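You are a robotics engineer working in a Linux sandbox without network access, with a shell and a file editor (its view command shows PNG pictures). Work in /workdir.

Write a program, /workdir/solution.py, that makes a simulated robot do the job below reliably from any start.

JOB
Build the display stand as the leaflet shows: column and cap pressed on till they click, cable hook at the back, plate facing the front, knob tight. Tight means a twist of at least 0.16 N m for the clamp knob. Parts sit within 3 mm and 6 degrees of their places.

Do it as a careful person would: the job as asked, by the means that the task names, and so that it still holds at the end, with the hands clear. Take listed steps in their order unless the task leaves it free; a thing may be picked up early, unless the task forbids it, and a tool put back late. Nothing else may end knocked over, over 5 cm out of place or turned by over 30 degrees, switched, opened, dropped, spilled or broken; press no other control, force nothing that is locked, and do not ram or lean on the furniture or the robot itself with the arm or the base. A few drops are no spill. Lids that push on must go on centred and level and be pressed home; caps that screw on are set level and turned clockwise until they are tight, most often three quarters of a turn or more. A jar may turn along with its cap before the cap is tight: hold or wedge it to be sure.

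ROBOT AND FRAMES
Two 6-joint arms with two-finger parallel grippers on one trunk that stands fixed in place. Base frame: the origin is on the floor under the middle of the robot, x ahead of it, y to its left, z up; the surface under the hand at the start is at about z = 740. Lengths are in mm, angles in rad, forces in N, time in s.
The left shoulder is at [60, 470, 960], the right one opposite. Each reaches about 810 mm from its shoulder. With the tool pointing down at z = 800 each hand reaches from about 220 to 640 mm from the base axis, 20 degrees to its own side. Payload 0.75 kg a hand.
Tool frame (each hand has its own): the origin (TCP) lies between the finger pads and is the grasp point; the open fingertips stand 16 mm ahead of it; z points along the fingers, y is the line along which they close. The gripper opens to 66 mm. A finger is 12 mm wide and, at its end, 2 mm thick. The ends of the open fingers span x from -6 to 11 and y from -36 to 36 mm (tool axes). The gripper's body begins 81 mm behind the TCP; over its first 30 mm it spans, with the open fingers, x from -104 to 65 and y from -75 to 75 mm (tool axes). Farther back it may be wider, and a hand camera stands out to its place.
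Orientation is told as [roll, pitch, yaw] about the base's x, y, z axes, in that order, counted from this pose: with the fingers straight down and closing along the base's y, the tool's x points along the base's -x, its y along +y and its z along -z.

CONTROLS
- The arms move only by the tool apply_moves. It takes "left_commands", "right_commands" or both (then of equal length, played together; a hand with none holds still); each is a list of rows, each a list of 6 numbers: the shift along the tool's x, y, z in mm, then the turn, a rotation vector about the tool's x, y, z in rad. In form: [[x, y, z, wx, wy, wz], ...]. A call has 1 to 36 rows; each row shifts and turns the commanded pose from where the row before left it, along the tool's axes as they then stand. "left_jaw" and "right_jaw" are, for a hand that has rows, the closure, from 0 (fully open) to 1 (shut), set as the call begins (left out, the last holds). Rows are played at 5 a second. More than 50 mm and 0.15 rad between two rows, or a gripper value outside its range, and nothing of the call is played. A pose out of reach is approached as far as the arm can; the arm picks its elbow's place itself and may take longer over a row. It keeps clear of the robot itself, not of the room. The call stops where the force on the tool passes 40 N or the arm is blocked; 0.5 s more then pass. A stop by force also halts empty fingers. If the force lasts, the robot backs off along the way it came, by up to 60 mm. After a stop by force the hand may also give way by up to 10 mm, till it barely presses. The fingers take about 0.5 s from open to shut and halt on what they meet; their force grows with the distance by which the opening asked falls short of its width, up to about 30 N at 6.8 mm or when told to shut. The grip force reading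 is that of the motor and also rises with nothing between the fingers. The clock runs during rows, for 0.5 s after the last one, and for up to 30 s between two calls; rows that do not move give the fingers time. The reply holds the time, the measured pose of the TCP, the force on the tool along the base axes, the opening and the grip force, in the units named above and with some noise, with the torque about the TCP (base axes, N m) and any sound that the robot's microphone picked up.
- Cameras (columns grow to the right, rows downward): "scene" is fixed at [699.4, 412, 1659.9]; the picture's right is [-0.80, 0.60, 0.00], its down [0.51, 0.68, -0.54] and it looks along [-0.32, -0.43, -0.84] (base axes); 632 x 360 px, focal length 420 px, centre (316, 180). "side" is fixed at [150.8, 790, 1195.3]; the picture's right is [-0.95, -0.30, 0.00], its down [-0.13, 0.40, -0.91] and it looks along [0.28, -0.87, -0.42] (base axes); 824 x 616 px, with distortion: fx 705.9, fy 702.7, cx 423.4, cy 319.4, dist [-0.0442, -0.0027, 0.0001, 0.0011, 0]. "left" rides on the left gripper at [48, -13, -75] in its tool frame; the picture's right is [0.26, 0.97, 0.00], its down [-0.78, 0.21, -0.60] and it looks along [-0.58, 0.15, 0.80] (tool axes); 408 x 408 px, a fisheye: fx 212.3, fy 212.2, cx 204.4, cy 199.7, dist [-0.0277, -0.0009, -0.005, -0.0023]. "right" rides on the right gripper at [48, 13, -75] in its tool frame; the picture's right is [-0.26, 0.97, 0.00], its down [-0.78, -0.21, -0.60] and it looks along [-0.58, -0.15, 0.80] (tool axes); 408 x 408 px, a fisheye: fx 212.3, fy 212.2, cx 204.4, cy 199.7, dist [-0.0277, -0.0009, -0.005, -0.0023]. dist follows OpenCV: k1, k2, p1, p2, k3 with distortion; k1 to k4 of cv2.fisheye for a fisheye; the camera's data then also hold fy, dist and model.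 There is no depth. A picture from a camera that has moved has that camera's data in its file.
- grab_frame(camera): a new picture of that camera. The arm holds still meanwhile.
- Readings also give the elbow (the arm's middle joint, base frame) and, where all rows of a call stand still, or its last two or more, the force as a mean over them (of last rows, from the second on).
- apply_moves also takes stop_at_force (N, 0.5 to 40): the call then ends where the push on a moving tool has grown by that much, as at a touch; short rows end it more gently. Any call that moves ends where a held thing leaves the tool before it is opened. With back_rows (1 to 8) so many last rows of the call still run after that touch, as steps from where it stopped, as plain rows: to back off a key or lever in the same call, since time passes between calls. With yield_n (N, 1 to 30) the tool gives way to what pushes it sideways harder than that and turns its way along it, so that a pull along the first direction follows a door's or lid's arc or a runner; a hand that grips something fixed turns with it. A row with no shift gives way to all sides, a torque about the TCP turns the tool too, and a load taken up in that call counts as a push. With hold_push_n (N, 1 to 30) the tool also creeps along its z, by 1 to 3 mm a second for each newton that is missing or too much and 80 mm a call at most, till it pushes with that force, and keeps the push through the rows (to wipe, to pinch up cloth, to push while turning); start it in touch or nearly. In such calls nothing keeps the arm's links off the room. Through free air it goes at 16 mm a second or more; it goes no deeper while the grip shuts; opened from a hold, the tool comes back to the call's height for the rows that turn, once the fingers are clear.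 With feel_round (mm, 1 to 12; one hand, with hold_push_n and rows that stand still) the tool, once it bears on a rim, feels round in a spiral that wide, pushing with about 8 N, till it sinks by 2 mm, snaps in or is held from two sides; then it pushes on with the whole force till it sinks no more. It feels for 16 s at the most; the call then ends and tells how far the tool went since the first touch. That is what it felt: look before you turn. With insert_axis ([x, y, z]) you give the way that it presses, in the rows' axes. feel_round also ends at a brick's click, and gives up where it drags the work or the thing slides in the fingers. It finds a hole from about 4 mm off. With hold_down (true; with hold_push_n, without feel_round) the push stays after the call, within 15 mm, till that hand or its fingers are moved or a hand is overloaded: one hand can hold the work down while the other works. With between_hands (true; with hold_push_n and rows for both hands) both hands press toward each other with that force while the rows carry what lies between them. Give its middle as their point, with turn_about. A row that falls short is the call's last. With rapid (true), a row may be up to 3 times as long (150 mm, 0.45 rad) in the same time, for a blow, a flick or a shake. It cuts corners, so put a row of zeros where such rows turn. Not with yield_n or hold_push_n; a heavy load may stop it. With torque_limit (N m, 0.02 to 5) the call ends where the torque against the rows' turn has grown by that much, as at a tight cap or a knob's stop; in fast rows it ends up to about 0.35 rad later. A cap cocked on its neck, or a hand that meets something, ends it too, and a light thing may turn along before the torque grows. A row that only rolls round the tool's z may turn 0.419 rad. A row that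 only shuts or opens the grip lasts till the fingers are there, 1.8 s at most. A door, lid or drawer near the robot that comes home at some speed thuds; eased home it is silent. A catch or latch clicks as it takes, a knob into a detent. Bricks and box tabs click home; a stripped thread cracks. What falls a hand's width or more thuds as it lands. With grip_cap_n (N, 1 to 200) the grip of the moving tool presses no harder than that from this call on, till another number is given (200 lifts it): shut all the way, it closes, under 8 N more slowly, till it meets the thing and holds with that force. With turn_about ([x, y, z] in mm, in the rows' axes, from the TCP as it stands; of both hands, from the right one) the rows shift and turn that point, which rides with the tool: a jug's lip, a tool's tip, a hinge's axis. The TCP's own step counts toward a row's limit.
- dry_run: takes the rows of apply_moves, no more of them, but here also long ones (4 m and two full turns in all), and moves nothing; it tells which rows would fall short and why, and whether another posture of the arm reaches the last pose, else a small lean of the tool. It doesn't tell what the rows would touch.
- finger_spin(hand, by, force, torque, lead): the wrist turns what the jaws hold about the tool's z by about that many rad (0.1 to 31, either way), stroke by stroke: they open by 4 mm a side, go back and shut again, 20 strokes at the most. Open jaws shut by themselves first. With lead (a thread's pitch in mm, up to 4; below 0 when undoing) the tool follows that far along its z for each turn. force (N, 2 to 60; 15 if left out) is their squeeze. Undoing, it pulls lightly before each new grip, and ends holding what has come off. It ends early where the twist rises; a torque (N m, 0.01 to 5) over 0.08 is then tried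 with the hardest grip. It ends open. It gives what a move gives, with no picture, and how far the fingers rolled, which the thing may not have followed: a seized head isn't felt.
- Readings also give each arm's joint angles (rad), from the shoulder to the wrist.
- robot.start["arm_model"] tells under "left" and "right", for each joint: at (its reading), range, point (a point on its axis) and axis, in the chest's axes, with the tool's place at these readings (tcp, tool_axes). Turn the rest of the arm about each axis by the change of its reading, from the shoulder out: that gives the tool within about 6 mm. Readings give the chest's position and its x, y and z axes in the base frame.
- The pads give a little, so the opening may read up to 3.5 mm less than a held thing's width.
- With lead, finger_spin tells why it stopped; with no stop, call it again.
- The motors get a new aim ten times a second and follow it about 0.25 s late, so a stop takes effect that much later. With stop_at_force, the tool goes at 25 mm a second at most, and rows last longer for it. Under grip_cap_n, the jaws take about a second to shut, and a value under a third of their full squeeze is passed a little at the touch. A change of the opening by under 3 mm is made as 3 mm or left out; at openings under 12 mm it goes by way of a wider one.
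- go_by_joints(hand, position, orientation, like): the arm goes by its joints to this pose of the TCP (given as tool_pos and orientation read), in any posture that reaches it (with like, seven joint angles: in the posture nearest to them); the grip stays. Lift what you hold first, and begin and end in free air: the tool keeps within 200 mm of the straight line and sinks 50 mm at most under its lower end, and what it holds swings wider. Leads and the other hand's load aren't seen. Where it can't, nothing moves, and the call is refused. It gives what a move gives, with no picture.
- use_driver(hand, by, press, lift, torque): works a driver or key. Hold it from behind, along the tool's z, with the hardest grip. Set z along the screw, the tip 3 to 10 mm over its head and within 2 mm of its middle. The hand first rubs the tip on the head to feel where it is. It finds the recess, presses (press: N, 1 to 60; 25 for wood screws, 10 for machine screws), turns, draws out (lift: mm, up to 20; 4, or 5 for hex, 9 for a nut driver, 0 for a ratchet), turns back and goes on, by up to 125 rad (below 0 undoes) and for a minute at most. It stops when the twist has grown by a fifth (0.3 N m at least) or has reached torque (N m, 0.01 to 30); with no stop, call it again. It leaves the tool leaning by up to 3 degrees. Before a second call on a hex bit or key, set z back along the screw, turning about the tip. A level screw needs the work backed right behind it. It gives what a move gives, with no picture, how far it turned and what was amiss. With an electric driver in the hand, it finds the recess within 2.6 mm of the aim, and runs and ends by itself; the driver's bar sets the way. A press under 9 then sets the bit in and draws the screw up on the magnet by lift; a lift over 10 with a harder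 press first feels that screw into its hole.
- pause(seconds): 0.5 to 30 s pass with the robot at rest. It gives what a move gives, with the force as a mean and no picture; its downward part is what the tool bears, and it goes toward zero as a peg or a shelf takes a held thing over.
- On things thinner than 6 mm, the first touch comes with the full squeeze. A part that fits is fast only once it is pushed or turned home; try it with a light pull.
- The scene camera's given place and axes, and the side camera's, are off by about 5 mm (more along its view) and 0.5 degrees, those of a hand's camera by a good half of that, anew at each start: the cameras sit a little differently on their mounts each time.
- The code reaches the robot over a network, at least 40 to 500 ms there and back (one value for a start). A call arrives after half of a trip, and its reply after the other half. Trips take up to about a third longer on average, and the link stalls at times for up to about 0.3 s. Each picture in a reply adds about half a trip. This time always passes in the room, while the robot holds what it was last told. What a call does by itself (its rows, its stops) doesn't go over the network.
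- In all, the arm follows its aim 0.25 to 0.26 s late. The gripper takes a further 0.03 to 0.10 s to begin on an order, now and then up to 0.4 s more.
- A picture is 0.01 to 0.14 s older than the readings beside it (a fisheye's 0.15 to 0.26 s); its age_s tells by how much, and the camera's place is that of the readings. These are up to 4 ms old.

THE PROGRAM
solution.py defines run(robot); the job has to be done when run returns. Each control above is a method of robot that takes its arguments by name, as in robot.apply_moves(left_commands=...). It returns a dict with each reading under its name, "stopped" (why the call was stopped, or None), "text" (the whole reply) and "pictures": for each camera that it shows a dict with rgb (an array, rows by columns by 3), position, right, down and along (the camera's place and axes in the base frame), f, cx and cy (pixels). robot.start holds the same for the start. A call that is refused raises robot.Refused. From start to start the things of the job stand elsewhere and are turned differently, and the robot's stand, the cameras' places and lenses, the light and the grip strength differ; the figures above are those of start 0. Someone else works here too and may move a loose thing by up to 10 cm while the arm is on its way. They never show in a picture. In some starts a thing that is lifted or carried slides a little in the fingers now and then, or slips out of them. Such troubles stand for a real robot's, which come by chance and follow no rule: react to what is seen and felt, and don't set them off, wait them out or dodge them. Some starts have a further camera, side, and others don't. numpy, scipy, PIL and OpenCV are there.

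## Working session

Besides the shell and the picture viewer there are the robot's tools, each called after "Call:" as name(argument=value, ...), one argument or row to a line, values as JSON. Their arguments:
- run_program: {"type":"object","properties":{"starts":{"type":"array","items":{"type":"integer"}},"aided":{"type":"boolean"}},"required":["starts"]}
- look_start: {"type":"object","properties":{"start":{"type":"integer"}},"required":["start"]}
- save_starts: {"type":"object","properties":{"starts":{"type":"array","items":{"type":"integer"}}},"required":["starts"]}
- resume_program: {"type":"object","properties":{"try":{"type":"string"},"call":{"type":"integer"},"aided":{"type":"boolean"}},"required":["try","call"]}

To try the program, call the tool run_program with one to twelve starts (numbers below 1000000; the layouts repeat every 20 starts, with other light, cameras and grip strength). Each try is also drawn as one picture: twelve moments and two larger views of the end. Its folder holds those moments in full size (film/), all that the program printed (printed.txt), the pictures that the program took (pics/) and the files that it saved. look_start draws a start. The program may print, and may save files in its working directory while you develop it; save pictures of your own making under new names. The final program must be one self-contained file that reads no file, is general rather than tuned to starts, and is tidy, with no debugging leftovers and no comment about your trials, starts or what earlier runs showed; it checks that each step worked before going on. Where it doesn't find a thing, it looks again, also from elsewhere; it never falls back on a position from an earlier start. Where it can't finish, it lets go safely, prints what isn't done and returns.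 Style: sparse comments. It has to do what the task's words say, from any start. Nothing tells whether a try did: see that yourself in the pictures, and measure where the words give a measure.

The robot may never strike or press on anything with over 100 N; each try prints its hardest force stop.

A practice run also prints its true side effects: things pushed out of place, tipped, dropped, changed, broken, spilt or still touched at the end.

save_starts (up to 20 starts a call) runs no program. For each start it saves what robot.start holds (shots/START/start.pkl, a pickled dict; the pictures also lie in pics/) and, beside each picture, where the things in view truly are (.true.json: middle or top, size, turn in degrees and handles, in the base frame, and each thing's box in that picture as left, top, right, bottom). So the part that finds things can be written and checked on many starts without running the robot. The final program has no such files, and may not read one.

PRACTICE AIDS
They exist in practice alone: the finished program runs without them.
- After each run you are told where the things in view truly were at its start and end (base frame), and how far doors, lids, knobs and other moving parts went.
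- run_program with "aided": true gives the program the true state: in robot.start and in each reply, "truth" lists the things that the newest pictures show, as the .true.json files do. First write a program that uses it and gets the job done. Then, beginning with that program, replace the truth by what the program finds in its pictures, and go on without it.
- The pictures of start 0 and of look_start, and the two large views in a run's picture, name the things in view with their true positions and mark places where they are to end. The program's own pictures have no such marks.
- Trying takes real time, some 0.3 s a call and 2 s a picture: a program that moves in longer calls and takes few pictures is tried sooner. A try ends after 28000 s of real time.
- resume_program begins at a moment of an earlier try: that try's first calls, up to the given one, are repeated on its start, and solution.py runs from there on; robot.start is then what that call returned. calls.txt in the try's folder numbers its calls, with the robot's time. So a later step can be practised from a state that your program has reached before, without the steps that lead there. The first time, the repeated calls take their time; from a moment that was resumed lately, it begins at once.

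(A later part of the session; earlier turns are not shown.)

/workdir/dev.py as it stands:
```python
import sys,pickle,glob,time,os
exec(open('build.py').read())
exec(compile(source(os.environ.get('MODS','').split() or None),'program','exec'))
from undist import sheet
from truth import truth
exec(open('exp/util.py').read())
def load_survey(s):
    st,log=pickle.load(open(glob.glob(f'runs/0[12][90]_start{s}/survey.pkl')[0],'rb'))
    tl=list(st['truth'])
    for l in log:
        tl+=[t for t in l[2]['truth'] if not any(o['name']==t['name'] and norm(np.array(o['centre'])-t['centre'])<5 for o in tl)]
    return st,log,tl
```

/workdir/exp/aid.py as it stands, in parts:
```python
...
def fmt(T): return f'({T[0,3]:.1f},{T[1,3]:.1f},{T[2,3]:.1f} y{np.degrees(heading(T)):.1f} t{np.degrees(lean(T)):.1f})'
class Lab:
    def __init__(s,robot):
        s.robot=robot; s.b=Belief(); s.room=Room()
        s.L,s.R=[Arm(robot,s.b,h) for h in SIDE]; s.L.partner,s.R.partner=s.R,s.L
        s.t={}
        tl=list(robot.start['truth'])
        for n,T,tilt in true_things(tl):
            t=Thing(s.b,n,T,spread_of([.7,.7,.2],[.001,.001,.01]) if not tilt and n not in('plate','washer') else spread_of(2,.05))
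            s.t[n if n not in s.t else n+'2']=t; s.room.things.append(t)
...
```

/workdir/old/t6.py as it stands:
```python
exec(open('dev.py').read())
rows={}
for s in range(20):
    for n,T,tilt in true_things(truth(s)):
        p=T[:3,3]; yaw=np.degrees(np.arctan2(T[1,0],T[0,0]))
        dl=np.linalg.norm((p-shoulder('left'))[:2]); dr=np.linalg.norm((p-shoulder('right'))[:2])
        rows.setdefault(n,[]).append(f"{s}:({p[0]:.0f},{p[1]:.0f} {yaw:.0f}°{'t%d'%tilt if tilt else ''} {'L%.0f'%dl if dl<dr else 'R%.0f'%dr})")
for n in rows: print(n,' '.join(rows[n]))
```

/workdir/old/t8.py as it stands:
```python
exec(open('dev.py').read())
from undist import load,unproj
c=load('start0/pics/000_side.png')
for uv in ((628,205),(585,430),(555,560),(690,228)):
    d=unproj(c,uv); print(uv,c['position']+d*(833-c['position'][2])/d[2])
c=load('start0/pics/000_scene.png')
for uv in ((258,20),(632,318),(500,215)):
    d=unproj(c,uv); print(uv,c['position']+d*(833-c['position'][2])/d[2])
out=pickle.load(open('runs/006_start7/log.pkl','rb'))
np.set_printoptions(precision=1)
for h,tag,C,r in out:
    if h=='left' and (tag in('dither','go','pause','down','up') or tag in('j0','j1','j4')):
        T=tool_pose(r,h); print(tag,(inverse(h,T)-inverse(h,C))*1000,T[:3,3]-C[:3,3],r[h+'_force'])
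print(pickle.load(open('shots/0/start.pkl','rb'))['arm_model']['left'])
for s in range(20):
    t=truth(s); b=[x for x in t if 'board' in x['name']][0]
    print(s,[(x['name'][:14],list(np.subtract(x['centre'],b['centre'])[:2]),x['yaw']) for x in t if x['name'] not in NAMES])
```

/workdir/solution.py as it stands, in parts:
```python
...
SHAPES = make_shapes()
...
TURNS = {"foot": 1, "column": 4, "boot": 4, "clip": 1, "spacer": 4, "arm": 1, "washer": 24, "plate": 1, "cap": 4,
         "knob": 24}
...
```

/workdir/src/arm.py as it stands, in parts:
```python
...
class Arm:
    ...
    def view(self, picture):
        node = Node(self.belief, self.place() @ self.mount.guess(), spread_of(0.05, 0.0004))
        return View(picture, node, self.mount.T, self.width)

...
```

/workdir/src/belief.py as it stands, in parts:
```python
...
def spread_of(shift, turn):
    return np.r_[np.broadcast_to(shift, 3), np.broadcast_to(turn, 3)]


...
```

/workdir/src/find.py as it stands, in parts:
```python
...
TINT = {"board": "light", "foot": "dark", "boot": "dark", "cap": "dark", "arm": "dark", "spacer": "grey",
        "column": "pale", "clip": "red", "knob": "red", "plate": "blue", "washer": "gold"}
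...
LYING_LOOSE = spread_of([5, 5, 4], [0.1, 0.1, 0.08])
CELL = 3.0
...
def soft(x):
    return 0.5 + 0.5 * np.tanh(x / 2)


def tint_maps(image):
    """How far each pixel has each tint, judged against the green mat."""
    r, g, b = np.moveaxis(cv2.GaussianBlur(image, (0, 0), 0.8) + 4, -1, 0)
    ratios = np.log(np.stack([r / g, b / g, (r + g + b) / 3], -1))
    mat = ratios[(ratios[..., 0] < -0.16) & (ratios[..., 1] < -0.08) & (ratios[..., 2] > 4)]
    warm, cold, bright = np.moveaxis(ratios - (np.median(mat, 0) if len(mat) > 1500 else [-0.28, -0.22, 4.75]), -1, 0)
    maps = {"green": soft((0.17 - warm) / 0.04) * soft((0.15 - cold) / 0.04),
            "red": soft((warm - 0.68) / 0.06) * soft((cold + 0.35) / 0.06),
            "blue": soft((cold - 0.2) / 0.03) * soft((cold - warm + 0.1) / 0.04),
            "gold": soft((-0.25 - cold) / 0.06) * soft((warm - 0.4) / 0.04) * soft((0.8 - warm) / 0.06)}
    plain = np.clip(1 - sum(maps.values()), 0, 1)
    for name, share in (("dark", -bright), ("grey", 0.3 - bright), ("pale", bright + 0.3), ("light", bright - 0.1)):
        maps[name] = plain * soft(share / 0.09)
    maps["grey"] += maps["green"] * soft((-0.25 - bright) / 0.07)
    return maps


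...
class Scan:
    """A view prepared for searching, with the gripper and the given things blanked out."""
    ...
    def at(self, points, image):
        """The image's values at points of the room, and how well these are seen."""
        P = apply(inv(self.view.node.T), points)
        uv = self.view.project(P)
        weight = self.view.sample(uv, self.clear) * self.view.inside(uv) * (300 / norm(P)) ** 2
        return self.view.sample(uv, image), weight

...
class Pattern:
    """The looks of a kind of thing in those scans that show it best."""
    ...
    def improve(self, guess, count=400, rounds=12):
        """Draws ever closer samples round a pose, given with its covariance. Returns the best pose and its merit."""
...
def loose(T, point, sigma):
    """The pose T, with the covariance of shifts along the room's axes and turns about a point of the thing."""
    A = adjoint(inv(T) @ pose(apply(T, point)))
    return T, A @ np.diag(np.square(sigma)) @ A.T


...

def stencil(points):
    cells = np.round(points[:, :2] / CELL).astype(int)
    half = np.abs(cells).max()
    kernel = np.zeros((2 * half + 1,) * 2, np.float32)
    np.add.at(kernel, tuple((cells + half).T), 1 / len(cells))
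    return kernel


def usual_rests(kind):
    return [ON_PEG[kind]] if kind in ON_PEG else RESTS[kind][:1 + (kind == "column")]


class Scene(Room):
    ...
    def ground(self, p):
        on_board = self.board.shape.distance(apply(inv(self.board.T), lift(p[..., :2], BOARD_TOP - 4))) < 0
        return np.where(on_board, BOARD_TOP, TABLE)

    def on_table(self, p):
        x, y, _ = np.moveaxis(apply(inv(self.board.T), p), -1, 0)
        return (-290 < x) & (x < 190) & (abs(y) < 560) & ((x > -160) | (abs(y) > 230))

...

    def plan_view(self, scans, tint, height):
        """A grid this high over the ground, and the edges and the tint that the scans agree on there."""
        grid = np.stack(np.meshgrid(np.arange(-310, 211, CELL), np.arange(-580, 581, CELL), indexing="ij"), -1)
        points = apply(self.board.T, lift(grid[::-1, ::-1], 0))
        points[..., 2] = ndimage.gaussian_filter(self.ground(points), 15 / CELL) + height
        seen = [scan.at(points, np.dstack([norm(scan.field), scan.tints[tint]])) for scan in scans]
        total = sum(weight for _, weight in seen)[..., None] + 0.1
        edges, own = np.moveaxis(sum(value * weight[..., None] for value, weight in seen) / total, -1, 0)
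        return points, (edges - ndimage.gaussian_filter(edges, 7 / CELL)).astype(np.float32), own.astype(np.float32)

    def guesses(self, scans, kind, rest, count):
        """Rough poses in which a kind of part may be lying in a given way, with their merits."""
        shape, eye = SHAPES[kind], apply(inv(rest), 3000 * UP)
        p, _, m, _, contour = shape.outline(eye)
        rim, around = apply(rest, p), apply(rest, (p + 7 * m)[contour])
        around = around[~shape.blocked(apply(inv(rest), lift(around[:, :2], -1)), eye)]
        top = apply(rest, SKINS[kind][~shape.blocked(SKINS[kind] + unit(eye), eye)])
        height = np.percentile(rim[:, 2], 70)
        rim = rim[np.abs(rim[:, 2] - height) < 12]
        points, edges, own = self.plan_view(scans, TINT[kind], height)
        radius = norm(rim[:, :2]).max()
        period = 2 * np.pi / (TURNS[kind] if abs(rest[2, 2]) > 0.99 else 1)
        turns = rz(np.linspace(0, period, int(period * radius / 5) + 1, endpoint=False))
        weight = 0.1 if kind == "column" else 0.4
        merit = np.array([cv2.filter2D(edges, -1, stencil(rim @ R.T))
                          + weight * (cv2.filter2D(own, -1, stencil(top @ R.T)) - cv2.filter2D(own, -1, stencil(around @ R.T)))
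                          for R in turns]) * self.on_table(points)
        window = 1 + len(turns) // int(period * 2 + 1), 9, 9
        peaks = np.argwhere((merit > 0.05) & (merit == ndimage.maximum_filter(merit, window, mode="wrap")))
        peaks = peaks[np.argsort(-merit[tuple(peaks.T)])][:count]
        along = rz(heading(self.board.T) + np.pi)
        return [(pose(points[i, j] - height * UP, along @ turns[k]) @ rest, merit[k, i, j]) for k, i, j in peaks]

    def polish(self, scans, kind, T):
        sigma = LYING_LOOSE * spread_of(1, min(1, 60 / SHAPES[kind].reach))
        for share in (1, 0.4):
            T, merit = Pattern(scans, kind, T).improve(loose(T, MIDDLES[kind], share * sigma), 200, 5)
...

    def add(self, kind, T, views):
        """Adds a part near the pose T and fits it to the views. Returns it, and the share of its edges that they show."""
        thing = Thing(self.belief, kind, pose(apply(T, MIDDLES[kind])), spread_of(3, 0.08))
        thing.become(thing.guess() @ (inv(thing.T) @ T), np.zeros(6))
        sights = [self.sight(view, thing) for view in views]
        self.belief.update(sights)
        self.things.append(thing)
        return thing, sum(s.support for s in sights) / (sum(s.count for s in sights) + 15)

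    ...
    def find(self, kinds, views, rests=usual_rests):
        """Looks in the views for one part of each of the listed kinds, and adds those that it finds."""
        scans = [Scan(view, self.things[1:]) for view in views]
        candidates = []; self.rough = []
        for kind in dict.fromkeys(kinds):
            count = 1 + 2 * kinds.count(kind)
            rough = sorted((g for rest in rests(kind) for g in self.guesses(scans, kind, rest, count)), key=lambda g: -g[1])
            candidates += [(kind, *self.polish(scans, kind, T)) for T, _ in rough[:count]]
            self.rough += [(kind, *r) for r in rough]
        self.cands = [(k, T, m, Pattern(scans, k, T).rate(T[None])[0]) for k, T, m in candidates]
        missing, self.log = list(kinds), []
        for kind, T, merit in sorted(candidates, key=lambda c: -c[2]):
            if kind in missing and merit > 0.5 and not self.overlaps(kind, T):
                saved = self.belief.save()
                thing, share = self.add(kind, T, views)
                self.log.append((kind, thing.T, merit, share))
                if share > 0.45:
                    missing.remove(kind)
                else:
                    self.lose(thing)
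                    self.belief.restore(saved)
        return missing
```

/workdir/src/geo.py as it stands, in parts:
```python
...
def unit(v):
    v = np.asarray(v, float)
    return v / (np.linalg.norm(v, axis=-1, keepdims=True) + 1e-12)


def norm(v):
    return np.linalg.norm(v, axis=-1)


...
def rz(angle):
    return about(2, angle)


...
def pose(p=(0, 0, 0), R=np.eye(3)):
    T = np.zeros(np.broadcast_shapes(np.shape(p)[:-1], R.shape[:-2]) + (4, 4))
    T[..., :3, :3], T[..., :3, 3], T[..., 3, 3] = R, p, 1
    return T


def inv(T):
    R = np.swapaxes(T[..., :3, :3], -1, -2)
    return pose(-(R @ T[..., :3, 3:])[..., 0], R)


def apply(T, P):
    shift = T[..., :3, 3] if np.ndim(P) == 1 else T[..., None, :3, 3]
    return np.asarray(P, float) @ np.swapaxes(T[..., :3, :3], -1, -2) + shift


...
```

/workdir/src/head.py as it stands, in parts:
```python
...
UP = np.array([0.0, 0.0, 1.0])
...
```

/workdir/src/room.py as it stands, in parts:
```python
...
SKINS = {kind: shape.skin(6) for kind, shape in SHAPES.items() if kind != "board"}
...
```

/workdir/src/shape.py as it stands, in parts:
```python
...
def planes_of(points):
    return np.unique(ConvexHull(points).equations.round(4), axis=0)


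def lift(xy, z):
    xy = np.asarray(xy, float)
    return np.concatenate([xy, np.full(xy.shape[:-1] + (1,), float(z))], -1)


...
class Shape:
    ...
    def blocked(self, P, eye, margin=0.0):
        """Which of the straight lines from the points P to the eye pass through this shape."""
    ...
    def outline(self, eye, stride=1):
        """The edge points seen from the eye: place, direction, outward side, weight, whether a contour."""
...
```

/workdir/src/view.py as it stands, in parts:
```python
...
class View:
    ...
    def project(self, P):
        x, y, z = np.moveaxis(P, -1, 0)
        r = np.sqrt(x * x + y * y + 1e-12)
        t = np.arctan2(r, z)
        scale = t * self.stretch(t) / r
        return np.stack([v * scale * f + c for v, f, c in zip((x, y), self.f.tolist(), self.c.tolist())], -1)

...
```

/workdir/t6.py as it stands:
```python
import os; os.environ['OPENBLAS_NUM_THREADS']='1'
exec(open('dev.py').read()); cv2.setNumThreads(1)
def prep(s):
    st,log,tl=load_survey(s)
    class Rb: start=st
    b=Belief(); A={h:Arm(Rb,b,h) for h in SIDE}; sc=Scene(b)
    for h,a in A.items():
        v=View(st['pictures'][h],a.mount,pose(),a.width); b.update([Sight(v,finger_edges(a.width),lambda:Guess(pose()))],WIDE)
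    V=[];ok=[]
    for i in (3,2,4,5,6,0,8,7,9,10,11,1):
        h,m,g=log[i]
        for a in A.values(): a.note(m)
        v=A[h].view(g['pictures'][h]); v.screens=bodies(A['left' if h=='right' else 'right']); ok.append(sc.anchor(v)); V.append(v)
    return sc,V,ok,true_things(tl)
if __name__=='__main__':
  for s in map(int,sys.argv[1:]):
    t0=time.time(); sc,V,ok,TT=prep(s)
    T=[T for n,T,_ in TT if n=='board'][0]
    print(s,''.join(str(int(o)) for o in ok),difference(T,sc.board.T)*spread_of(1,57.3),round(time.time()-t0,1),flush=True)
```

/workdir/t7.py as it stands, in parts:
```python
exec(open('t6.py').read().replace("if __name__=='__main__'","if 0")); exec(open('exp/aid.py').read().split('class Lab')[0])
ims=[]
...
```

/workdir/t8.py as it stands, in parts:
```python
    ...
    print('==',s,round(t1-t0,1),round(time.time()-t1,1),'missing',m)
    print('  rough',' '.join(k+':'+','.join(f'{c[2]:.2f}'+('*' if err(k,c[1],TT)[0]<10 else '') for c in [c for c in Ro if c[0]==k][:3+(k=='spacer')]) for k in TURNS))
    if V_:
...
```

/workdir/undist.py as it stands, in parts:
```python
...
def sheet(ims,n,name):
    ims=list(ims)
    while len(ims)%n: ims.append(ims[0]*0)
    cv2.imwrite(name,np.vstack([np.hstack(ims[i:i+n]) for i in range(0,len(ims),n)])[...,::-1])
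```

View /workdir/pics/a.png

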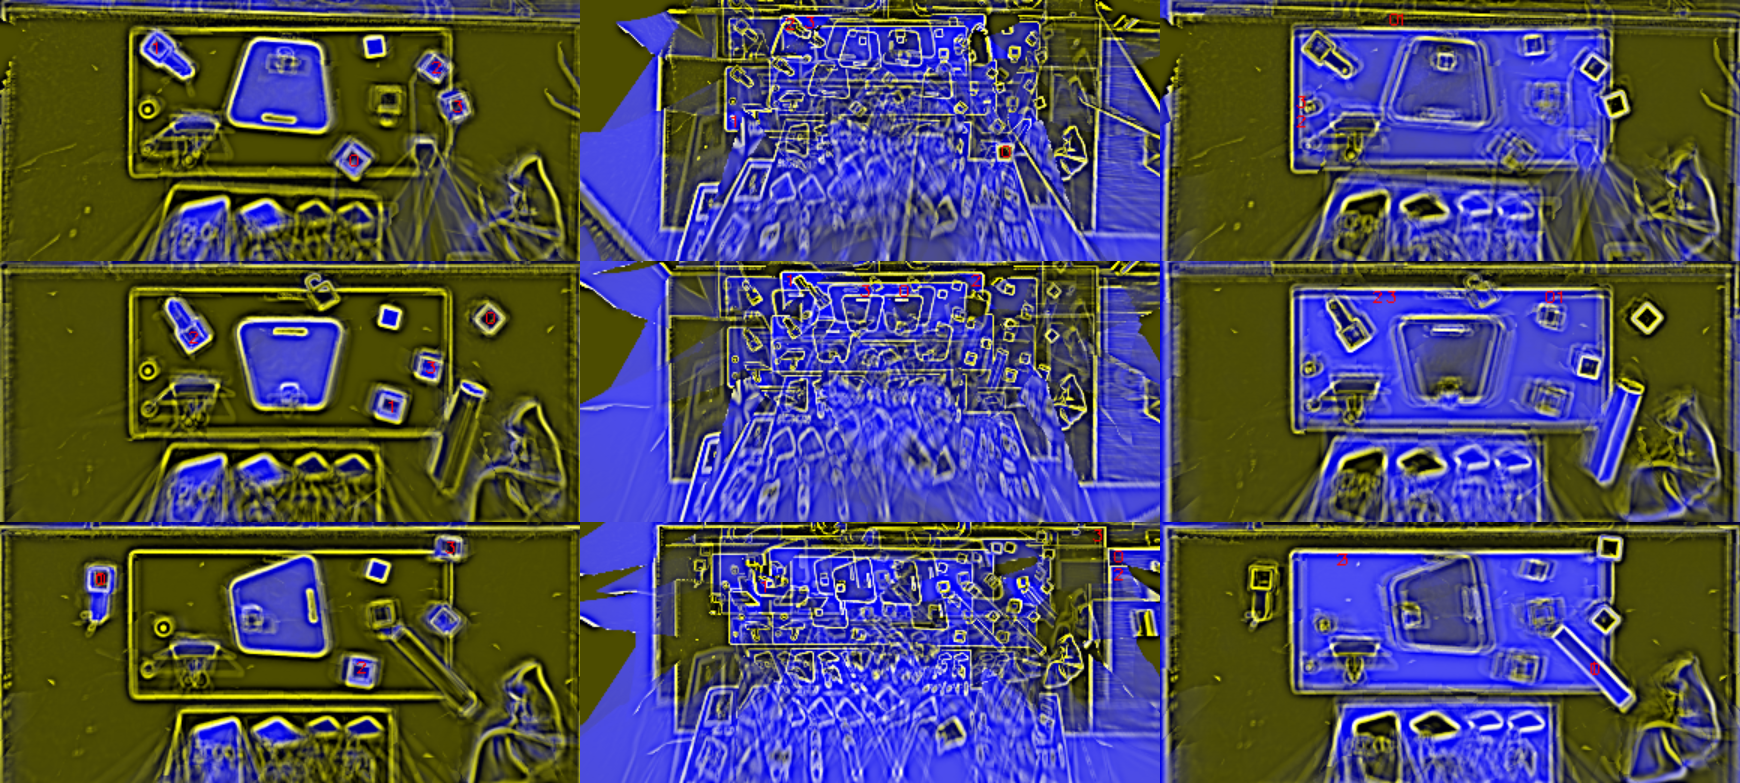

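```bash
cd /workdir && python3 - <<'EOF'
s=open('src/find.py').read()
a=s.index('    def plan_view('); b=s.index('    def add(')
s=s[:a]+'''    def plan_view(self, scans, tint, height):
        """A grid this high over the ground, and the edges and the tint that the scans agree on there."""
        grid = np.stack(np.meshgrid(np.arange(-310, 211, CELL), np.arange(-580, 581, CELL), indexing="ij"), -1)
        points = apply(self.board.T, lift(grid, 0))
        points[..., 2] = ndimage.gaussian_filter(self.ground(points), 15 / CELL) + height
        seen = [scan.at(points, np.dstack([norm(scan.field), scan.tints[tint]])) for scan in scans]
        total = sum(weight for _, weight in seen)[..., None] + 0.5
        edges, own = np.moveaxis(sum(value * weight[..., None] for value, weight in seen) / total, -1, 0)
        return points, edges - ndimage.gaussian_filter(edges, 7 / CELL), own

    def guesses(self, scans, kind, rest, count):
        """Rough poses in which a kind of part may be lying in a given way."""
        shape, eye = SHAPES[kind], apply(inv(rest), 3000 * UP)
        p, _, m, _, contour = shape.outline(eye)
        rim, around = apply(rest, p), apply(rest, (p + 7 * m)[contour])
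        around = around[ConvexHull(around[:, :2]).vertices]
        top = apply(rest, SKINS[kind][~shape.blocked(SKINS[kind] + unit(eye), eye)])
        height = np.percentile(rim[:, 2], 70)
        rim = rim[np.abs(rim[:, 2] - height) < 12]
        across = (rim - rim.mean(0))[:, :2] @ np.linalg.eigh(np.cov(rim[:, :2].T))[1][:, 0]
        points, edges, own = self.plan_view(scans, TINT[kind], height)
        period = 2 * np.pi / (TURNS[kind] if abs(rest[2, 2]) > 0.99 else 1)
        turns = rz(np.linspace(0, period, int(period * norm(rim[:, :2]).max() / 6) + 1, endpoint=False))
        merit = np.array([np.minimum(mean_at(edges, rim[across > 0], R), mean_at(edges, rim[across <= 0], R))
                          + 0.4 * (kind != "column") * (mean_at(own, top, R) - mean_at(own, around, R))
                          for R in turns]) * self.on_table(points)
        window = 1 + int(len(turns) / period / 2), 9, 9
        peaks = np.argwhere((merit > 0.04) & (merit == ndimage.maximum_filter(merit, window, mode="wrap")))
        return [pose(points[i, j] - height * UP, self.board.T[:3, :3] @ turns[k]) @ rest
                for k, i, j in peaks[np.argsort(-merit[tuple(peaks.T)])][:count]]

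    def polish(self, scans, kind, T, share, rounds):
        sigma = share * LYING_LOOSE * spread_of(1, min(1, 60 / SHAPES[kind].reach))
        return Pattern(scans, kind, T).improve(loose(T, MIDDLES[kind], sigma), 140, rounds)

'''+s[b:]
a=s.index('def stencil('); b=s.index('def usual_rests(')
s=s[:a]+'''def mean_at(image, points, R):
    """For each cell of a plan view, the mean of its values at the points, turned by R round that cell."""
    cells = np.round((points @ R.T)[:, :2] / CELL).astype(int)
    half = np.abs(cells).max()
    kernel = np.zeros((2 * half + 1,) * 2, np.float32)
    np.add.at(kernel, tuple((cells + half).T), 1 / len(cells))
    return cv2.filter2D(image.astype(np.float32), -1, kernel)


'''+s[b:]
s=s.replace("* (300 / norm(P)) ** 2","* np.minimum(350 / norm(P), 1.2) ** 2")
a=s.index('            count = 1 + 2 *'); b=s.index('        self.cands')
s=s[:a]+'''            count = kinds.count(kind)
            rough = [self.polish(scans, kind, T, 0.6, 1) for rest in rests(kind) for T in self.guesses(scans, kind, rest, 5 + count)]
            for T, _ in sorted(rough, key=lambda r: -r[1])[:1 + count]:
                candidates.append((kind, *self.polish(scans, kind, self.polish(scans, kind, T, 1, 4)[0], 0.4, 4)))
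            self.rough += [(kind, *r) for r in rough]
'''+s[b:]
open('src/find.py','w').write(s)
s=open('t8.py').read()
s=s.replace("[:3+(k=='spacer')]","")
open('t8.py','w').write(s)
EOF
(python3 t8.py 32 33 34 > /tmp/a.txt &  python3 t8.py 28 22 23 > /tmp/b.txt; wait); cat /tmp/a.txt /tmp/b.txt
```

```text
== 32 2.9 32.6 missing ['spacer']
  rough foot:0.71*,0.49,0.45,0.41,0.48,0.44* column:0.57*,0.28,0.13,0.32,0.29,0.26,0.33,0.28,0.30,0.38,0.28,0.33 boot:0.65*,0.56,0.49,0.32,0.45,0.33 clip:0.61*,0.40*,0.26,0.29,0.32,0.31 spacer:0.67*,0.59*,0.72*,0.34,0.41,0.31,0.31 arm:0.62*,0.43,0.34,0.37,0.29,0.26 washer:0.55*,0.35,0.35,0.37,0.38,0.28 plate:0.62*,0.46,0.34,0.35,0.28,0.24 cap:0.76*,0.50,0.41,0.52,0.34,0.33 knob:0.75*,0.45,0.31,0.35,0.33,0.28
    foot:0.74/0.82 cap:0.80/0.76 knob:0.77/0.75 boot:0.70/0.50[!3,t0,-0] arm:0.64/0.68 clip:0.64/0.49 plate:0.64/0.72 washer:0.57/0.56[!3,t0,2] spacer:0.75/0.58 spacer:0.71/0.42[!7,t12,3] spacer:0.67/0.40[!7,t12,7] column:0.58/0.54
== 33 3.2 30.8 missing ['washer']
  rough foot:0.72*,0.45,0.45,0.41,0.43,0.47* column:0.56*,0.31,0.23,0.32,0.04,0.28,0.35,0.34,0.30,0.32,0.33,0.29 boot:0.58,0.44,0.76*,0.46,0.36,0.46 clip:0.66*,0.53,0.53,0.53,0.25,0.35* spacer:0.68*,0.65*,0.36,0.37,0.25,0.45,0.33 arm:0.71*,0.36,0.34,0.49,0.48,0.50 washer:0.42,0.37,0.34,0.42*,0.31,0.37 plate:0.58*,0.42,0.39,0.40,0.28,0.37 cap:0.79*,0.48,0.58,0.44,0.39,0.42 knob:0.72*,0.50,0.40,0.31,0.29,0.29
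    foot:0.73/0.82 cap:0.84/0.80 boot:0.78/0.62 arm:0.74/0.79 knob:0.73/0.74 clip:0.69/0.65 plate:0.58/0.74 spacer:0.71/0.66[!3,t15,-0] spacer:0.68/0.67 column:0.64/0.67
== 34 3.1 32.7 missing ['column']
  rough foot:0.71*,0.47,0.44,0.44,0.42,0.45 column:0.25,0.18,0.20,0.13,0.29,0.26,0.27,0.22,0.29,0.32,0.20,0.41 boot:0.79*,0.46,0.46,0.53,0.51,0.33 clip:0.69*,0.29,0.29,0.32,0.31,0.25 spacer:0.79*,0.70*,0.33,0.34,0.34,0.48,0.38 arm:0.68*,0.42*,0.46,0.33,0.48,0.37 washer:0.48*,0.33,0.39,0.42,0.34,0.28 plate:0.48,0.66*,0.43,0.42,0.38*,0.39 cap:0.85*,0.52,0.62,0.65,0.49,0.41 knob:0.75*,0.58,0.33,0.35,0.25,0.26
    foot:0.73/0.80 cap:0.86/0.87 boot:0.81/0.65 knob:0.76/0.73 clip:0.71/0.71 arm:0.68/0.74 plate:0.67/0.76 washer:0.56/0.44[!713,t0,-0] washer:0.52/0.52[!4,t0,1] spacer:0.80/0.77 spacer:0.72/0.65
== 28 2.9 32.3 missing []
  rough foot:0.70*,0.48,0.45,0.48,0.45,0.44* column:0.37,0.08,0.12,0.18,0.09,0.19,0.54*,0.47*,0.34,0.41,0.28,0.25 boot:0.77*,0.52,0.59*,0.55,0.34,0.55 clip:0.64*,0.36*,0.58,0.27,0.57,0.32 spacer:0.80*,0.82*,0.35,0.35,0.51,0.34,0.34 arm:0.61*,0.42,0.33,0.30,0.45,0.46 washer:0.55*,0.38,0.31,0.40,0.34,0.37 plate:0.48,0.62*,0.38,0.30,0.40,0.36 cap:0.87*,0.49,0.53,0.40,0.43,0.44 knob:0.76*,0.53,0.34,0.31,0.32,0.34
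    foot:0.72/0.85 cap:0.88/0.86 boot:0.83/0.71 knob:0.79/0.77 clip:0.74/0.71 arm:0.68/0.70 plate:0.65/0.76 washer:0.62/0.61 spacer:0.83/0.78 spacer:0.82/0.79 column:0.64/0.61[!1,t90,-6]
== 22 3.2 29.7 missing []
  rough foot:0.71*,0.49,0.44,0.42,0.45,0.44* column:0.06,0.34,0.16,0.32,0.05,0.36,0.45*,0.42*,0.35,0.37,0.29,0.41 boot:0.60,0.76*,0.48*,0.34,0.31,0.48 clip:0.72*,0.44*,0.61,0.33,0.59,0.31 spacer:0.74*,0.73*,0.32,0.36,0.32,0.37,0.36 arm:0.73*,0.41,0.41,0.53,0.49,0.39 washer:0.57*,0.31,0.37,0.33,0.44,0.31 plate:0.60*,0.44,0.36,0.31,0.41,0.37 cap:0.80*,0.49,0.48,0.32,0.54,0.44 knob:0.79*,0.59,0.40,0.37,0.32,0.42
    foot:0.72/0.83 cap:0.81/0.87 knob:0.80/0.77 boot:0.80/0.64 arm:0.76/0.78 clip:0.74/0.75 plate:0.64/0.74 washer:0.62/0.61 spacer:0.75/0.74 spacer:0.74/0.63[!4,t9,2] column:0.55/0.59[!1,t90,25]
== 23 3.0 31.9 missing []
  rough foot:0.72*,0.56,0.46,0.42,0.41,0.47* column:0.18,0.07,0.07,0.17,0.32,0.25,0.54*,0.51*,0.32,0.39,0.36,0.26 boot:0.64*,0.58,0.44,0.44,0.34,0.31 clip:0.63*,0.35*,0.25,0.24,0.26,0.43 spacer:0.68*,0.65*,0.39,0.36,0.37,0.38,0.36 arm:0.65*,0.35,0.34,0.40,0.37,0.26 washer:0.59*,0.38,0.33,0.37,0.38,0.36 plate:0.46,0.64*,0.36,0.40,0.34,0.30 cap:0.80*,0.49,0.47,0.52,0.39,0.62 knob:0.76*,0.47,0.35,0.30,0.35,0.40
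    foot:0.74/0.81 cap:0.82/0.83 knob:0.78/0.74 boot:0.76/0.60 clip:0.66/0.62 arm:0.66/0.73 plate:0.66/0.73 washer:0.62/0.60 spacer:0.72/0.59 spacer:0.68/0.65 column:0.58/0.52[!2,t90,-7]
```

```bash
cd /workdir && cat > t9.py <<'EOF'
exec(open('t6.py').read().replace("if __name__=='__main__'","if 0")); exec(open('exp/aid.py').read().split('class Lab')[0])
out=[]
for a in sys.argv[1:]:
    s,kind,*n=a.split(':'); sc,V,ok,TT=prep(int(s))
    B=[U for n,U,t in TT if n=='board'][0]
    T,t=[(U,t) for k,U,t in TT if k==kind][int(n[0]) if n else 0]; T=sc.board.T@inv(B)@T
    print(a,t,ok)
    S=[Scan(v) for v,o in zip(V,ok) if o]; c=apply(T,SHAPES[kind].centre)
    for x in sorted(S,key=lambda x:-x.at(c+np.random.default_rng(0).normal(size=(50,3))*15,x.clear)[1].mean())[:6]:
        uv=x.view.project(apply(inv(x.view.node.T),c)); r=int(SHAPES[kind].reach*0.8+14)
        im=cv2.getRectSubPix(x.view.rgb,(2*r,2*r),tuple(uv.astype(float)))
        out.append(cv2.resize(im,(260,260),interpolation=cv2.INTER_CUBIC))
sheet(out,6,'pics/a.png')
EOF
python3 t9.py 32:spacer:0 32:spacer:1 33:washer 34:column 22:column
```

```text
32:spacer:0 12 [True, True, True, True, True, True, True, True, True, True, True, True]
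32:spacer:1 0 [True, True, True, True, True, True, True, True, True, True, True, True]
33:washer 0 [True, True, True, True, True, True, True, True, True, True, True, True]
34:column 90 [True, True, True, True, True, True, True, True, True, True, True, True]
22:column 90 [True, True, True, True, True, True, True, True, True, True, True, True]
```

View /workdir/pics/a.png

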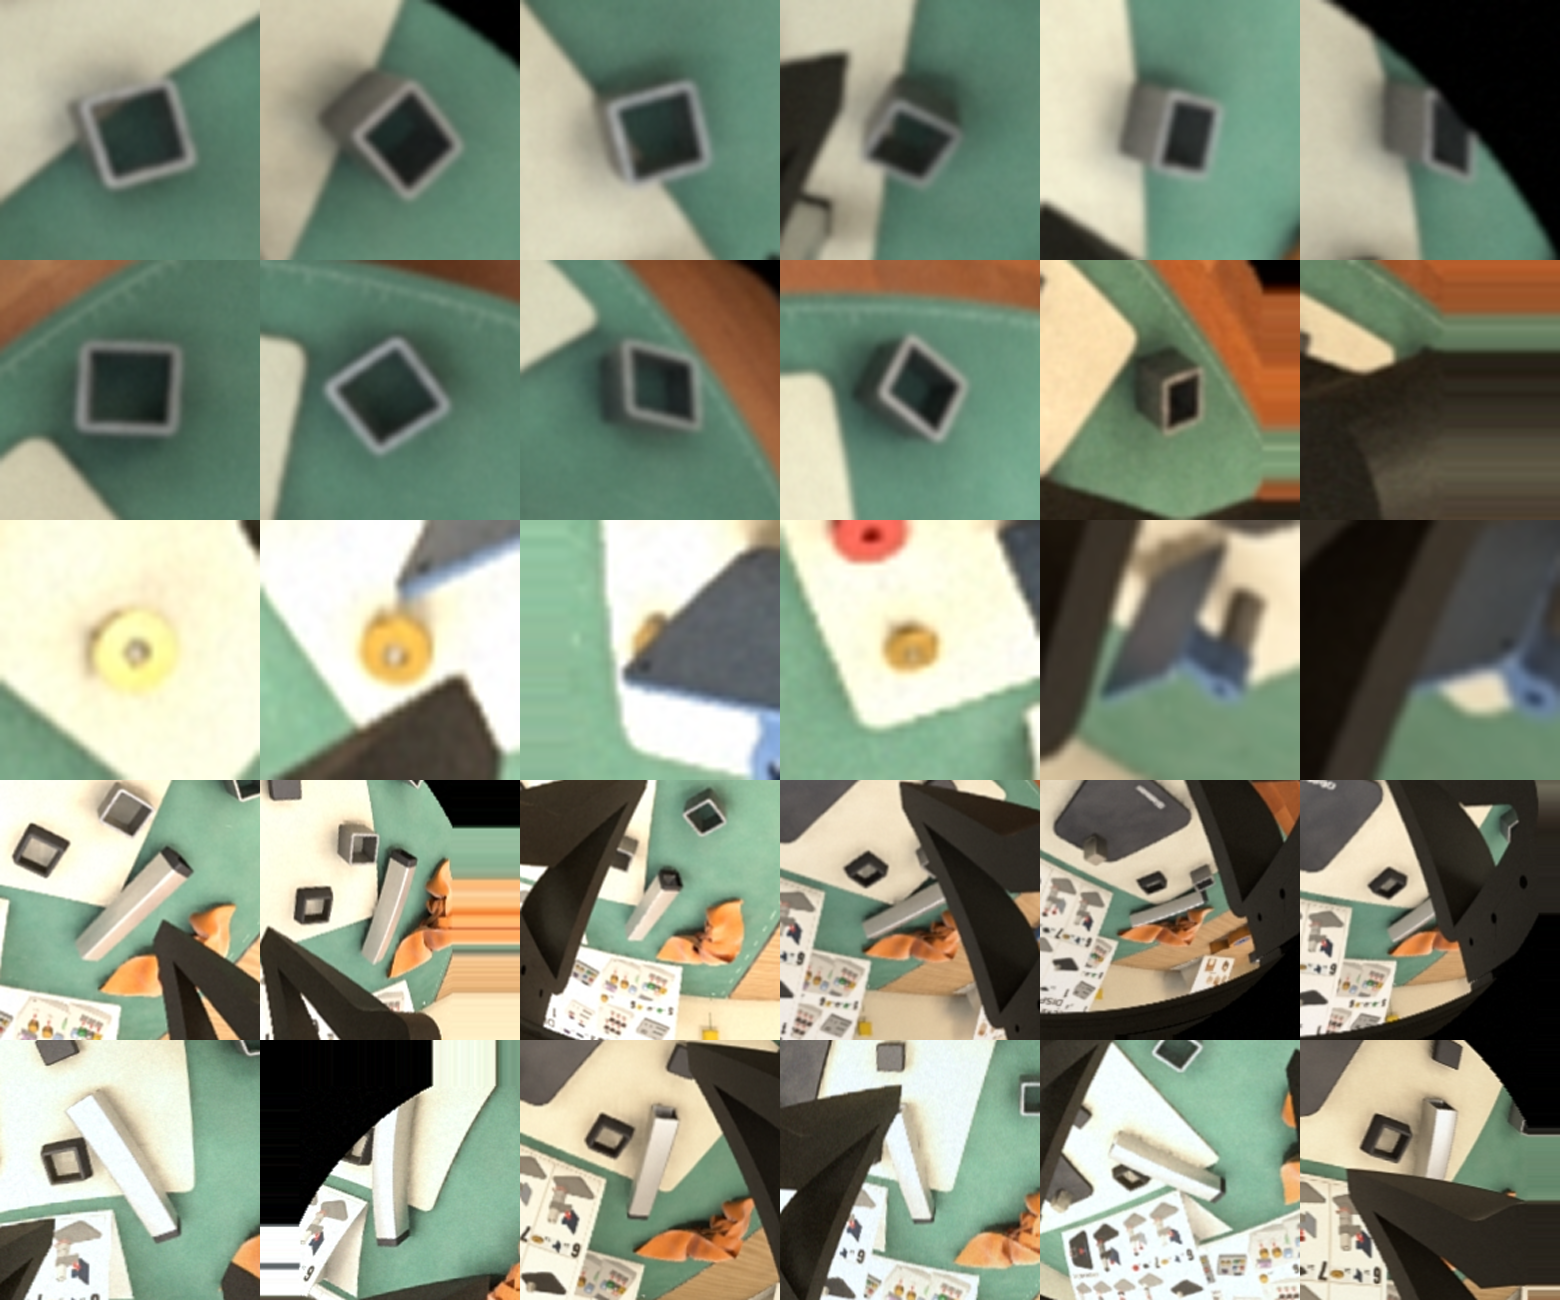

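```bash
cd /workdir && python3 - <<'EOF'
s=open('src/find.py').read()
s=s.replace('soft((-0.25 - cold) / 0.06) * soft((warm - 0.4) / 0.04) * soft((0.8 - warm) / 0.06)','soft((-0.16 - cold) / 0.04) * soft((warm - 0.18) / 0.03) * soft((0.75 - warm) / 0.06)')
s=s.replace('''        around = around[ConvexHull(around[:, :2]).vertices]
''','''        hull = planes_of(apply(rest, shape.points)[:, :2])
        around = around[(around[:, :2] @ hull[:, :2].T + hull[:, 2]).max(1) > 0]
''').replace('0.4 * (kind != "column") *','(0.4 if kind != "column" else 0.2) *')
s=s.replace("if share > 0.45:","if merit + share > 1.02:")
open('src/find.py','w').write(s)
EOF
(python3 t8.py 30 31 32 33 34 35 36 37 38 39 > /tmp/a.txt &  python3 t8.py 20 21 22 23 24 25 26 27 28 29 > /tmp/b.txt; wait); cat /tmp/a.txt /tmp/b.txt | grep -v rough | cut -c1-260; cat /tmp/a.txt /tmp/b.txt | grep rough | awk '{print $3,$8}'
```

```text
== 30 3.4 41.0 missing ['column']
    foot:0.75/0.80 cap:0.85/0.82 knob:0.81/0.77 boot:0.78/0.61 clip:0.71/0.63 washer:0.67/0.49 arm:0.65/0.75 plate:0.64/0.68 spacer:0.76/0.73 spacer:0.71/0.61
== 31 4.1 40.2 missing []
    foot:0.79/0.83 cap:0.86/0.87 knob:0.78/0.76 boot:0.76/0.65 clip:0.73/0.72 washer:0.69/0.60 plate:0.64/0.75 arm:0.64/0.71 spacer:0.82/0.78 spacer:0.72/0.71 column:0.63/0.69
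== 32 3.4 48.1 missing []
    foot:0.73/0.82 cap:0.80/0.76 knob:0.77/0.74 boot:0.70/0.50 arm:0.64/0.68 clip:0.64/0.50 washer:0.63/0.55 plate:0.63/0.72 spacer:0.75/0.58[!3,t0,-1] spacer:0.71/0.43[!6,t12,3] column:0.58/0.54
== 33 3.5 39.5 missing ['washer', 'column']
    foot:0.73/0.82 cap:0.84/0.82 boot:0.78/0.62 arm:0.74/0.79 knob:0.73/0.74 clip:0.69/0.65 plate:0.60/0.74 washer:0.52/0.50[!5,t0,2] washer:0.50/0.30[!776,t0,-1] spacer:0.71/0.66[!3,t15,-0] spacer:0.67/0.66
== 34 3.6 37.5 missing []
    foot:0.73/0.80 cap:0.86/0.87 boot:0.81/0.65 knob:0.77/0.73 clip:0.70/0.71 arm:0.68/0.74 plate:0.67/0.76 washer:0.60/0.46[!711,t0,-1] spacer:0.80/0.77 spacer:0.71/0.66 column:0.70/0.72[!3,t90,0]
== 35 3.1 34.1 missing []
    foot:0.77/0.81 cap:0.84/0.84 knob:0.74/0.73 clip:0.72/0.70 boot:0.68/0.55 arm:0.68/0.73 washer:0.67/0.57 plate:0.62/0.71 spacer:0.81/0.75 spacer:0.77/0.71 column:0.63/0.67
== 36 3.4 33.2 missing []
    foot:0.77/0.87 cap:0.85/0.84 knob:0.82/0.79 boot:0.80/0.68 arm:0.72/0.79 clip:0.70/0.69 washer:0.70/0.67 plate:0.64/0.77 spacer:0.77/0.74 spacer:0.75/0.69 column:0.66/0.69
== 37 3.4 34.1 missing []
    foot:0.72/0.80 cap:0.87/0.81 boot:0.77/0.58 knob:0.75/0.72 clip:0.73/0.68 arm:0.70/0.66 washer:0.64/0.51 plate:0.58/0.67 spacer:0.72/0.66 spacer:0.71/0.65 column:0.64/0.54[!2,t90,37]
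== 38 3.0 35.2 missing []
    foot:0.77/0.80 cap:0.88/0.85 boot:0.75/0.72 knob:0.73/0.72 arm:0.66/0.70 clip:0.66/0.65 washer:0.63/0.52 plate:0.59/0.68 spacer:0.79/0.78 spacer:0.77/0.69 column:0.65/0.57[!2,t90,-12]
== 39 3.1 33.6 missing ['column']
    foot:0.75/0.76 cap:0.81/0.81 knob:0.78/0.70 boot:0.72/0.56 arm:0.70/0.67 clip:0.69/0.55 plate:0.61/0.64 washer:0.56/0.51[!4,t0,-3] spacer:0.72/0.56[!4,t0,0] spacer:0.66/0.57[!3,t0,-0]
== 20 3.7 40.6 missing ['column']
    foot:0.73/0.83 cap:0.86/0.86 boot:0.80/0.66 knob:0.76/0.76 clip:0.74/0.70 arm:0.66/0.73 washer:0.66/0.56 plate:0.64/0.75 spacer:0.81/0.76 spacer:0.80/0.77 column:0.52/0.46[!282,t0,-11] column:0.51/0.46[!294,t0,-18]
== 21 4.1 39.5 missing ['column']
    foot:0.71/0.82 cap:0.85/0.84 knob:0.78/0.75 boot:0.71/0.54 clip:0.70/0.67 washer:0.66/0.55 plate:0.64/0.73 arm:0.58/0.61 spacer:0.79/0.72 spacer:0.77/0.73 column:0.51/0.39[!263,t0,-18]
== 22 3.6 45.0 missing []
    foot:0.72/0.83 cap:0.81/0.87 knob:0.80/0.77 boot:0.80/0.64 arm:0.76/0.79 clip:0.75/0.75 washer:0.66/0.55[!3,t0,1] plate:0.64/0.74 spacer:0.75/0.74 spacer:0.74/0.67 column:0.54/0.58[!1,t90,23]
== 23 4.3 40.1 missing []
    foot:0.73/0.81 cap:0.82/0.83 knob:0.77/0.74 boot:0.76/0.58 washer:0.68/0.54 clip:0.66/0.62 arm:0.65/0.73 plate:0.65/0.73 spacer:0.73/0.58 spacer:0.67/0.63 column:0.58/0.52[!2,t90,6]
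== 24 3.8 38.5 missing ['column']
    foot:0.72/0.85 cap:0.86/0.86 boot:0.80/0.69 knob:0.79/0.78 clip:0.75/0.72 washer:0.68/0.62 plate:0.66/0.76 arm:0.65/0.76 spacer:0.74/0.73 spacer:0.72/0.71 column:0.53/0.40[!252,t0,-19]
== 25 3.4 35.1 missing []
    foot:0.78/0.82 cap:0.85/0.83 knob:0.77/0.77 clip:0.74/0.71 boot:0.73/0.70 arm:0.70/0.72 washer:0.69/0.57[!4,t0,-2] plate:0.64/0.75 column:0.72/0.57[!1,t90,-5] spacer:0.72/0.70 spacer:0.72/0.61
== 26 3.4 35.0 missing ['column']
    foot:0.75/0.82 cap:0.84/0.85 knob:0.79/0.75 boot:0.77/0.62 washer:0.70/0.59 clip:0.68/0.64 arm:0.67/0.71 plate:0.66/0.75 spacer:0.74/0.61 spacer:0.68/0.62[!3,t0,0] column:0.54/0.41[!280,t0,2]
== 27 3.7 34.0 missing ['column']
    foot:0.77/0.83 cap:0.86/0.85 knob:0.82/0.75 boot:0.76/0.59 plate:0.71/0.72 arm:0.69/0.76 clip:0.66/0.60 washer:0.59/0.56[!4,t0,1] spacer:0.75/0.54 spacer:0.73/0.60
== 28 3.5 34.4 missing []
    foot:0.72/0.85 cap:0.88/0.86 boot:0.82/0.70 knob:0.78/0.78 clip:0.74/0.71 washer:0.68/0.60 plate:0.65/0.76 arm:0.63/0.53 spacer:0.83/0.78 spacer:0.82/0.79 column:0.65/0.58[!1,t90,-6]
== 29 3.4 34.5 missing []
    foot:0.79/0.88 cap:0.88/0.86 knob:0.77/0.74 boot:0.77/0.73 clip:0.73/0.68 arm:0.71/0.72 plate:0.70/0.75 washer:0.68/0.59 spacer:0.77/0.76 spacer:0.74/0.72 column:0.67/0.71
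column:0.30,0.12,0.27,0.32,0.33,0.28,0.36,0.42,0.33,0.42,0.38,0.31 washer:0.43,0.41,0.65*,0.41,0.41,0.28
column:0.59*,0.16,0.31,0.29,0.28,0.06,0.33,0.32,0.30,0.33,0.37,0.36 washer:0.67*,0.40,0.41,0.41,0.42,0.45
column:0.30,0.07,0.54*,0.28,0.28,0.33,0.28,0.33,0.27,0.33,0.32,0.37 washer:0.61*,0.40,0.43,0.32,0.36,0.39
column:0.30,0.28,0.27,0.32,0.32,0.12,0.34,0.33,0.31,0.26,0.27,0.28 washer:0.39,0.40,0.39,0.45,0.47*,0.36
column:0.30,0.19,0.19,0.16,0.24,0.18,0.31,0.36,0.59,0.37,0.28,0.40 washer:0.40,0.53*,0.37,0.44,0.45,0.32
column:0.60*,0.29,0.16,0.07,0.27,0.30,0.37,0.36,0.36,0.44,0.34,0.37 washer:0.65*,0.40,0.42,0.40,0.41,0.35
column:0.61*,0.34,0.11,0.32,0.32,0.14,0.40,0.39,0.40,0.35,0.32,0.35 washer:0.68*,0.43,0.42,0.44,0.43,0.39
column:0.41,0.33,0.10,0.05,0.07,0.35,0.60*,0.46*,0.34,0.37,0.29,0.33 washer:0.63*,0.39,0.40,0.41,0.35,0.31
column:0.31,0.12,0.19,0.27,0.35,0.19,0.61*,0.46,0.53*,0.48*,0.32,0.34 washer:0.60*,0.41,0.39,0.42,0.38,0.35
column:0.23,0.34,0.17,0.31,0.26,0.24,0.34,0.41,0.38,0.37,0.34,0.34 washer:0.42,0.41,0.46,0.53*,0.36,0.30
column:0.29,0.07,0.33,0.35,0.32,0.27,0.41,0.51,0.45,0.46,0.26,0.39 washer:0.34,0.39,0.65*,0.44,0.40,0.33
column:0.34,0.25,0.31,0.08,0.17,0.25,0.38,0.42,0.39,0.33,0.34,0.30 washer:0.36,0.64*,0.36,0.42,0.34,0.41
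column:0.17,0.37,0.21,0.34,0.11,0.30,0.47*,0.47*,0.35,0.29,0.37,0.32 washer:0.62*,0.39,0.42,0.38,0.40,0.36
column:0.25,0.35,0.07,0.24,0.31,0.32,0.53*,0.55*,0.32,0.37,0.41,0.35 washer:0.37,0.42,0.65*,0.34,0.35,0.28
column:0.37,0.26,0.26,0.25,0.33,0.11,0.50,0.38,0.53,0.49,0.28,0.39 washer:0.37,0.67*,0.44,0.40,0.34,0.28
column:0.35,0.26,0.27,0.25,0.11,0.08,0.49,0.60*,0.32,0.36,0.47,0.39 washer:0.68*,0.41,0.39,0.53,0.33,0.33
column:0.17,0.28,0.07,0.24,0.25,0.34,0.34,0.50,0.40,0.36,0.38,0.46 washer:0.37,0.69*,0.42,0.38,0.38,0.30
column:0.30,0.09,0.28,0.29,0.18,0.30,0.39,0.31,0.29,0.30,0.35,0.27 washer:0.41,0.40,0.46,0.39,0.56*,0.42
column:0.37,0.17,0.28,0.35,0.24,0.29,0.55*,0.50*,0.37,0.36,0.33,0.33 washer:0.67*,0.43,0.43,0.43,0.41,0.31
column:0.63*,0.31,0.09,0.22,0.15,0.08,0.35,0.34,0.26,0.36,0.34,0.37 washer:0.67*,0.36,0.34,0.34,0.41,0.30
```

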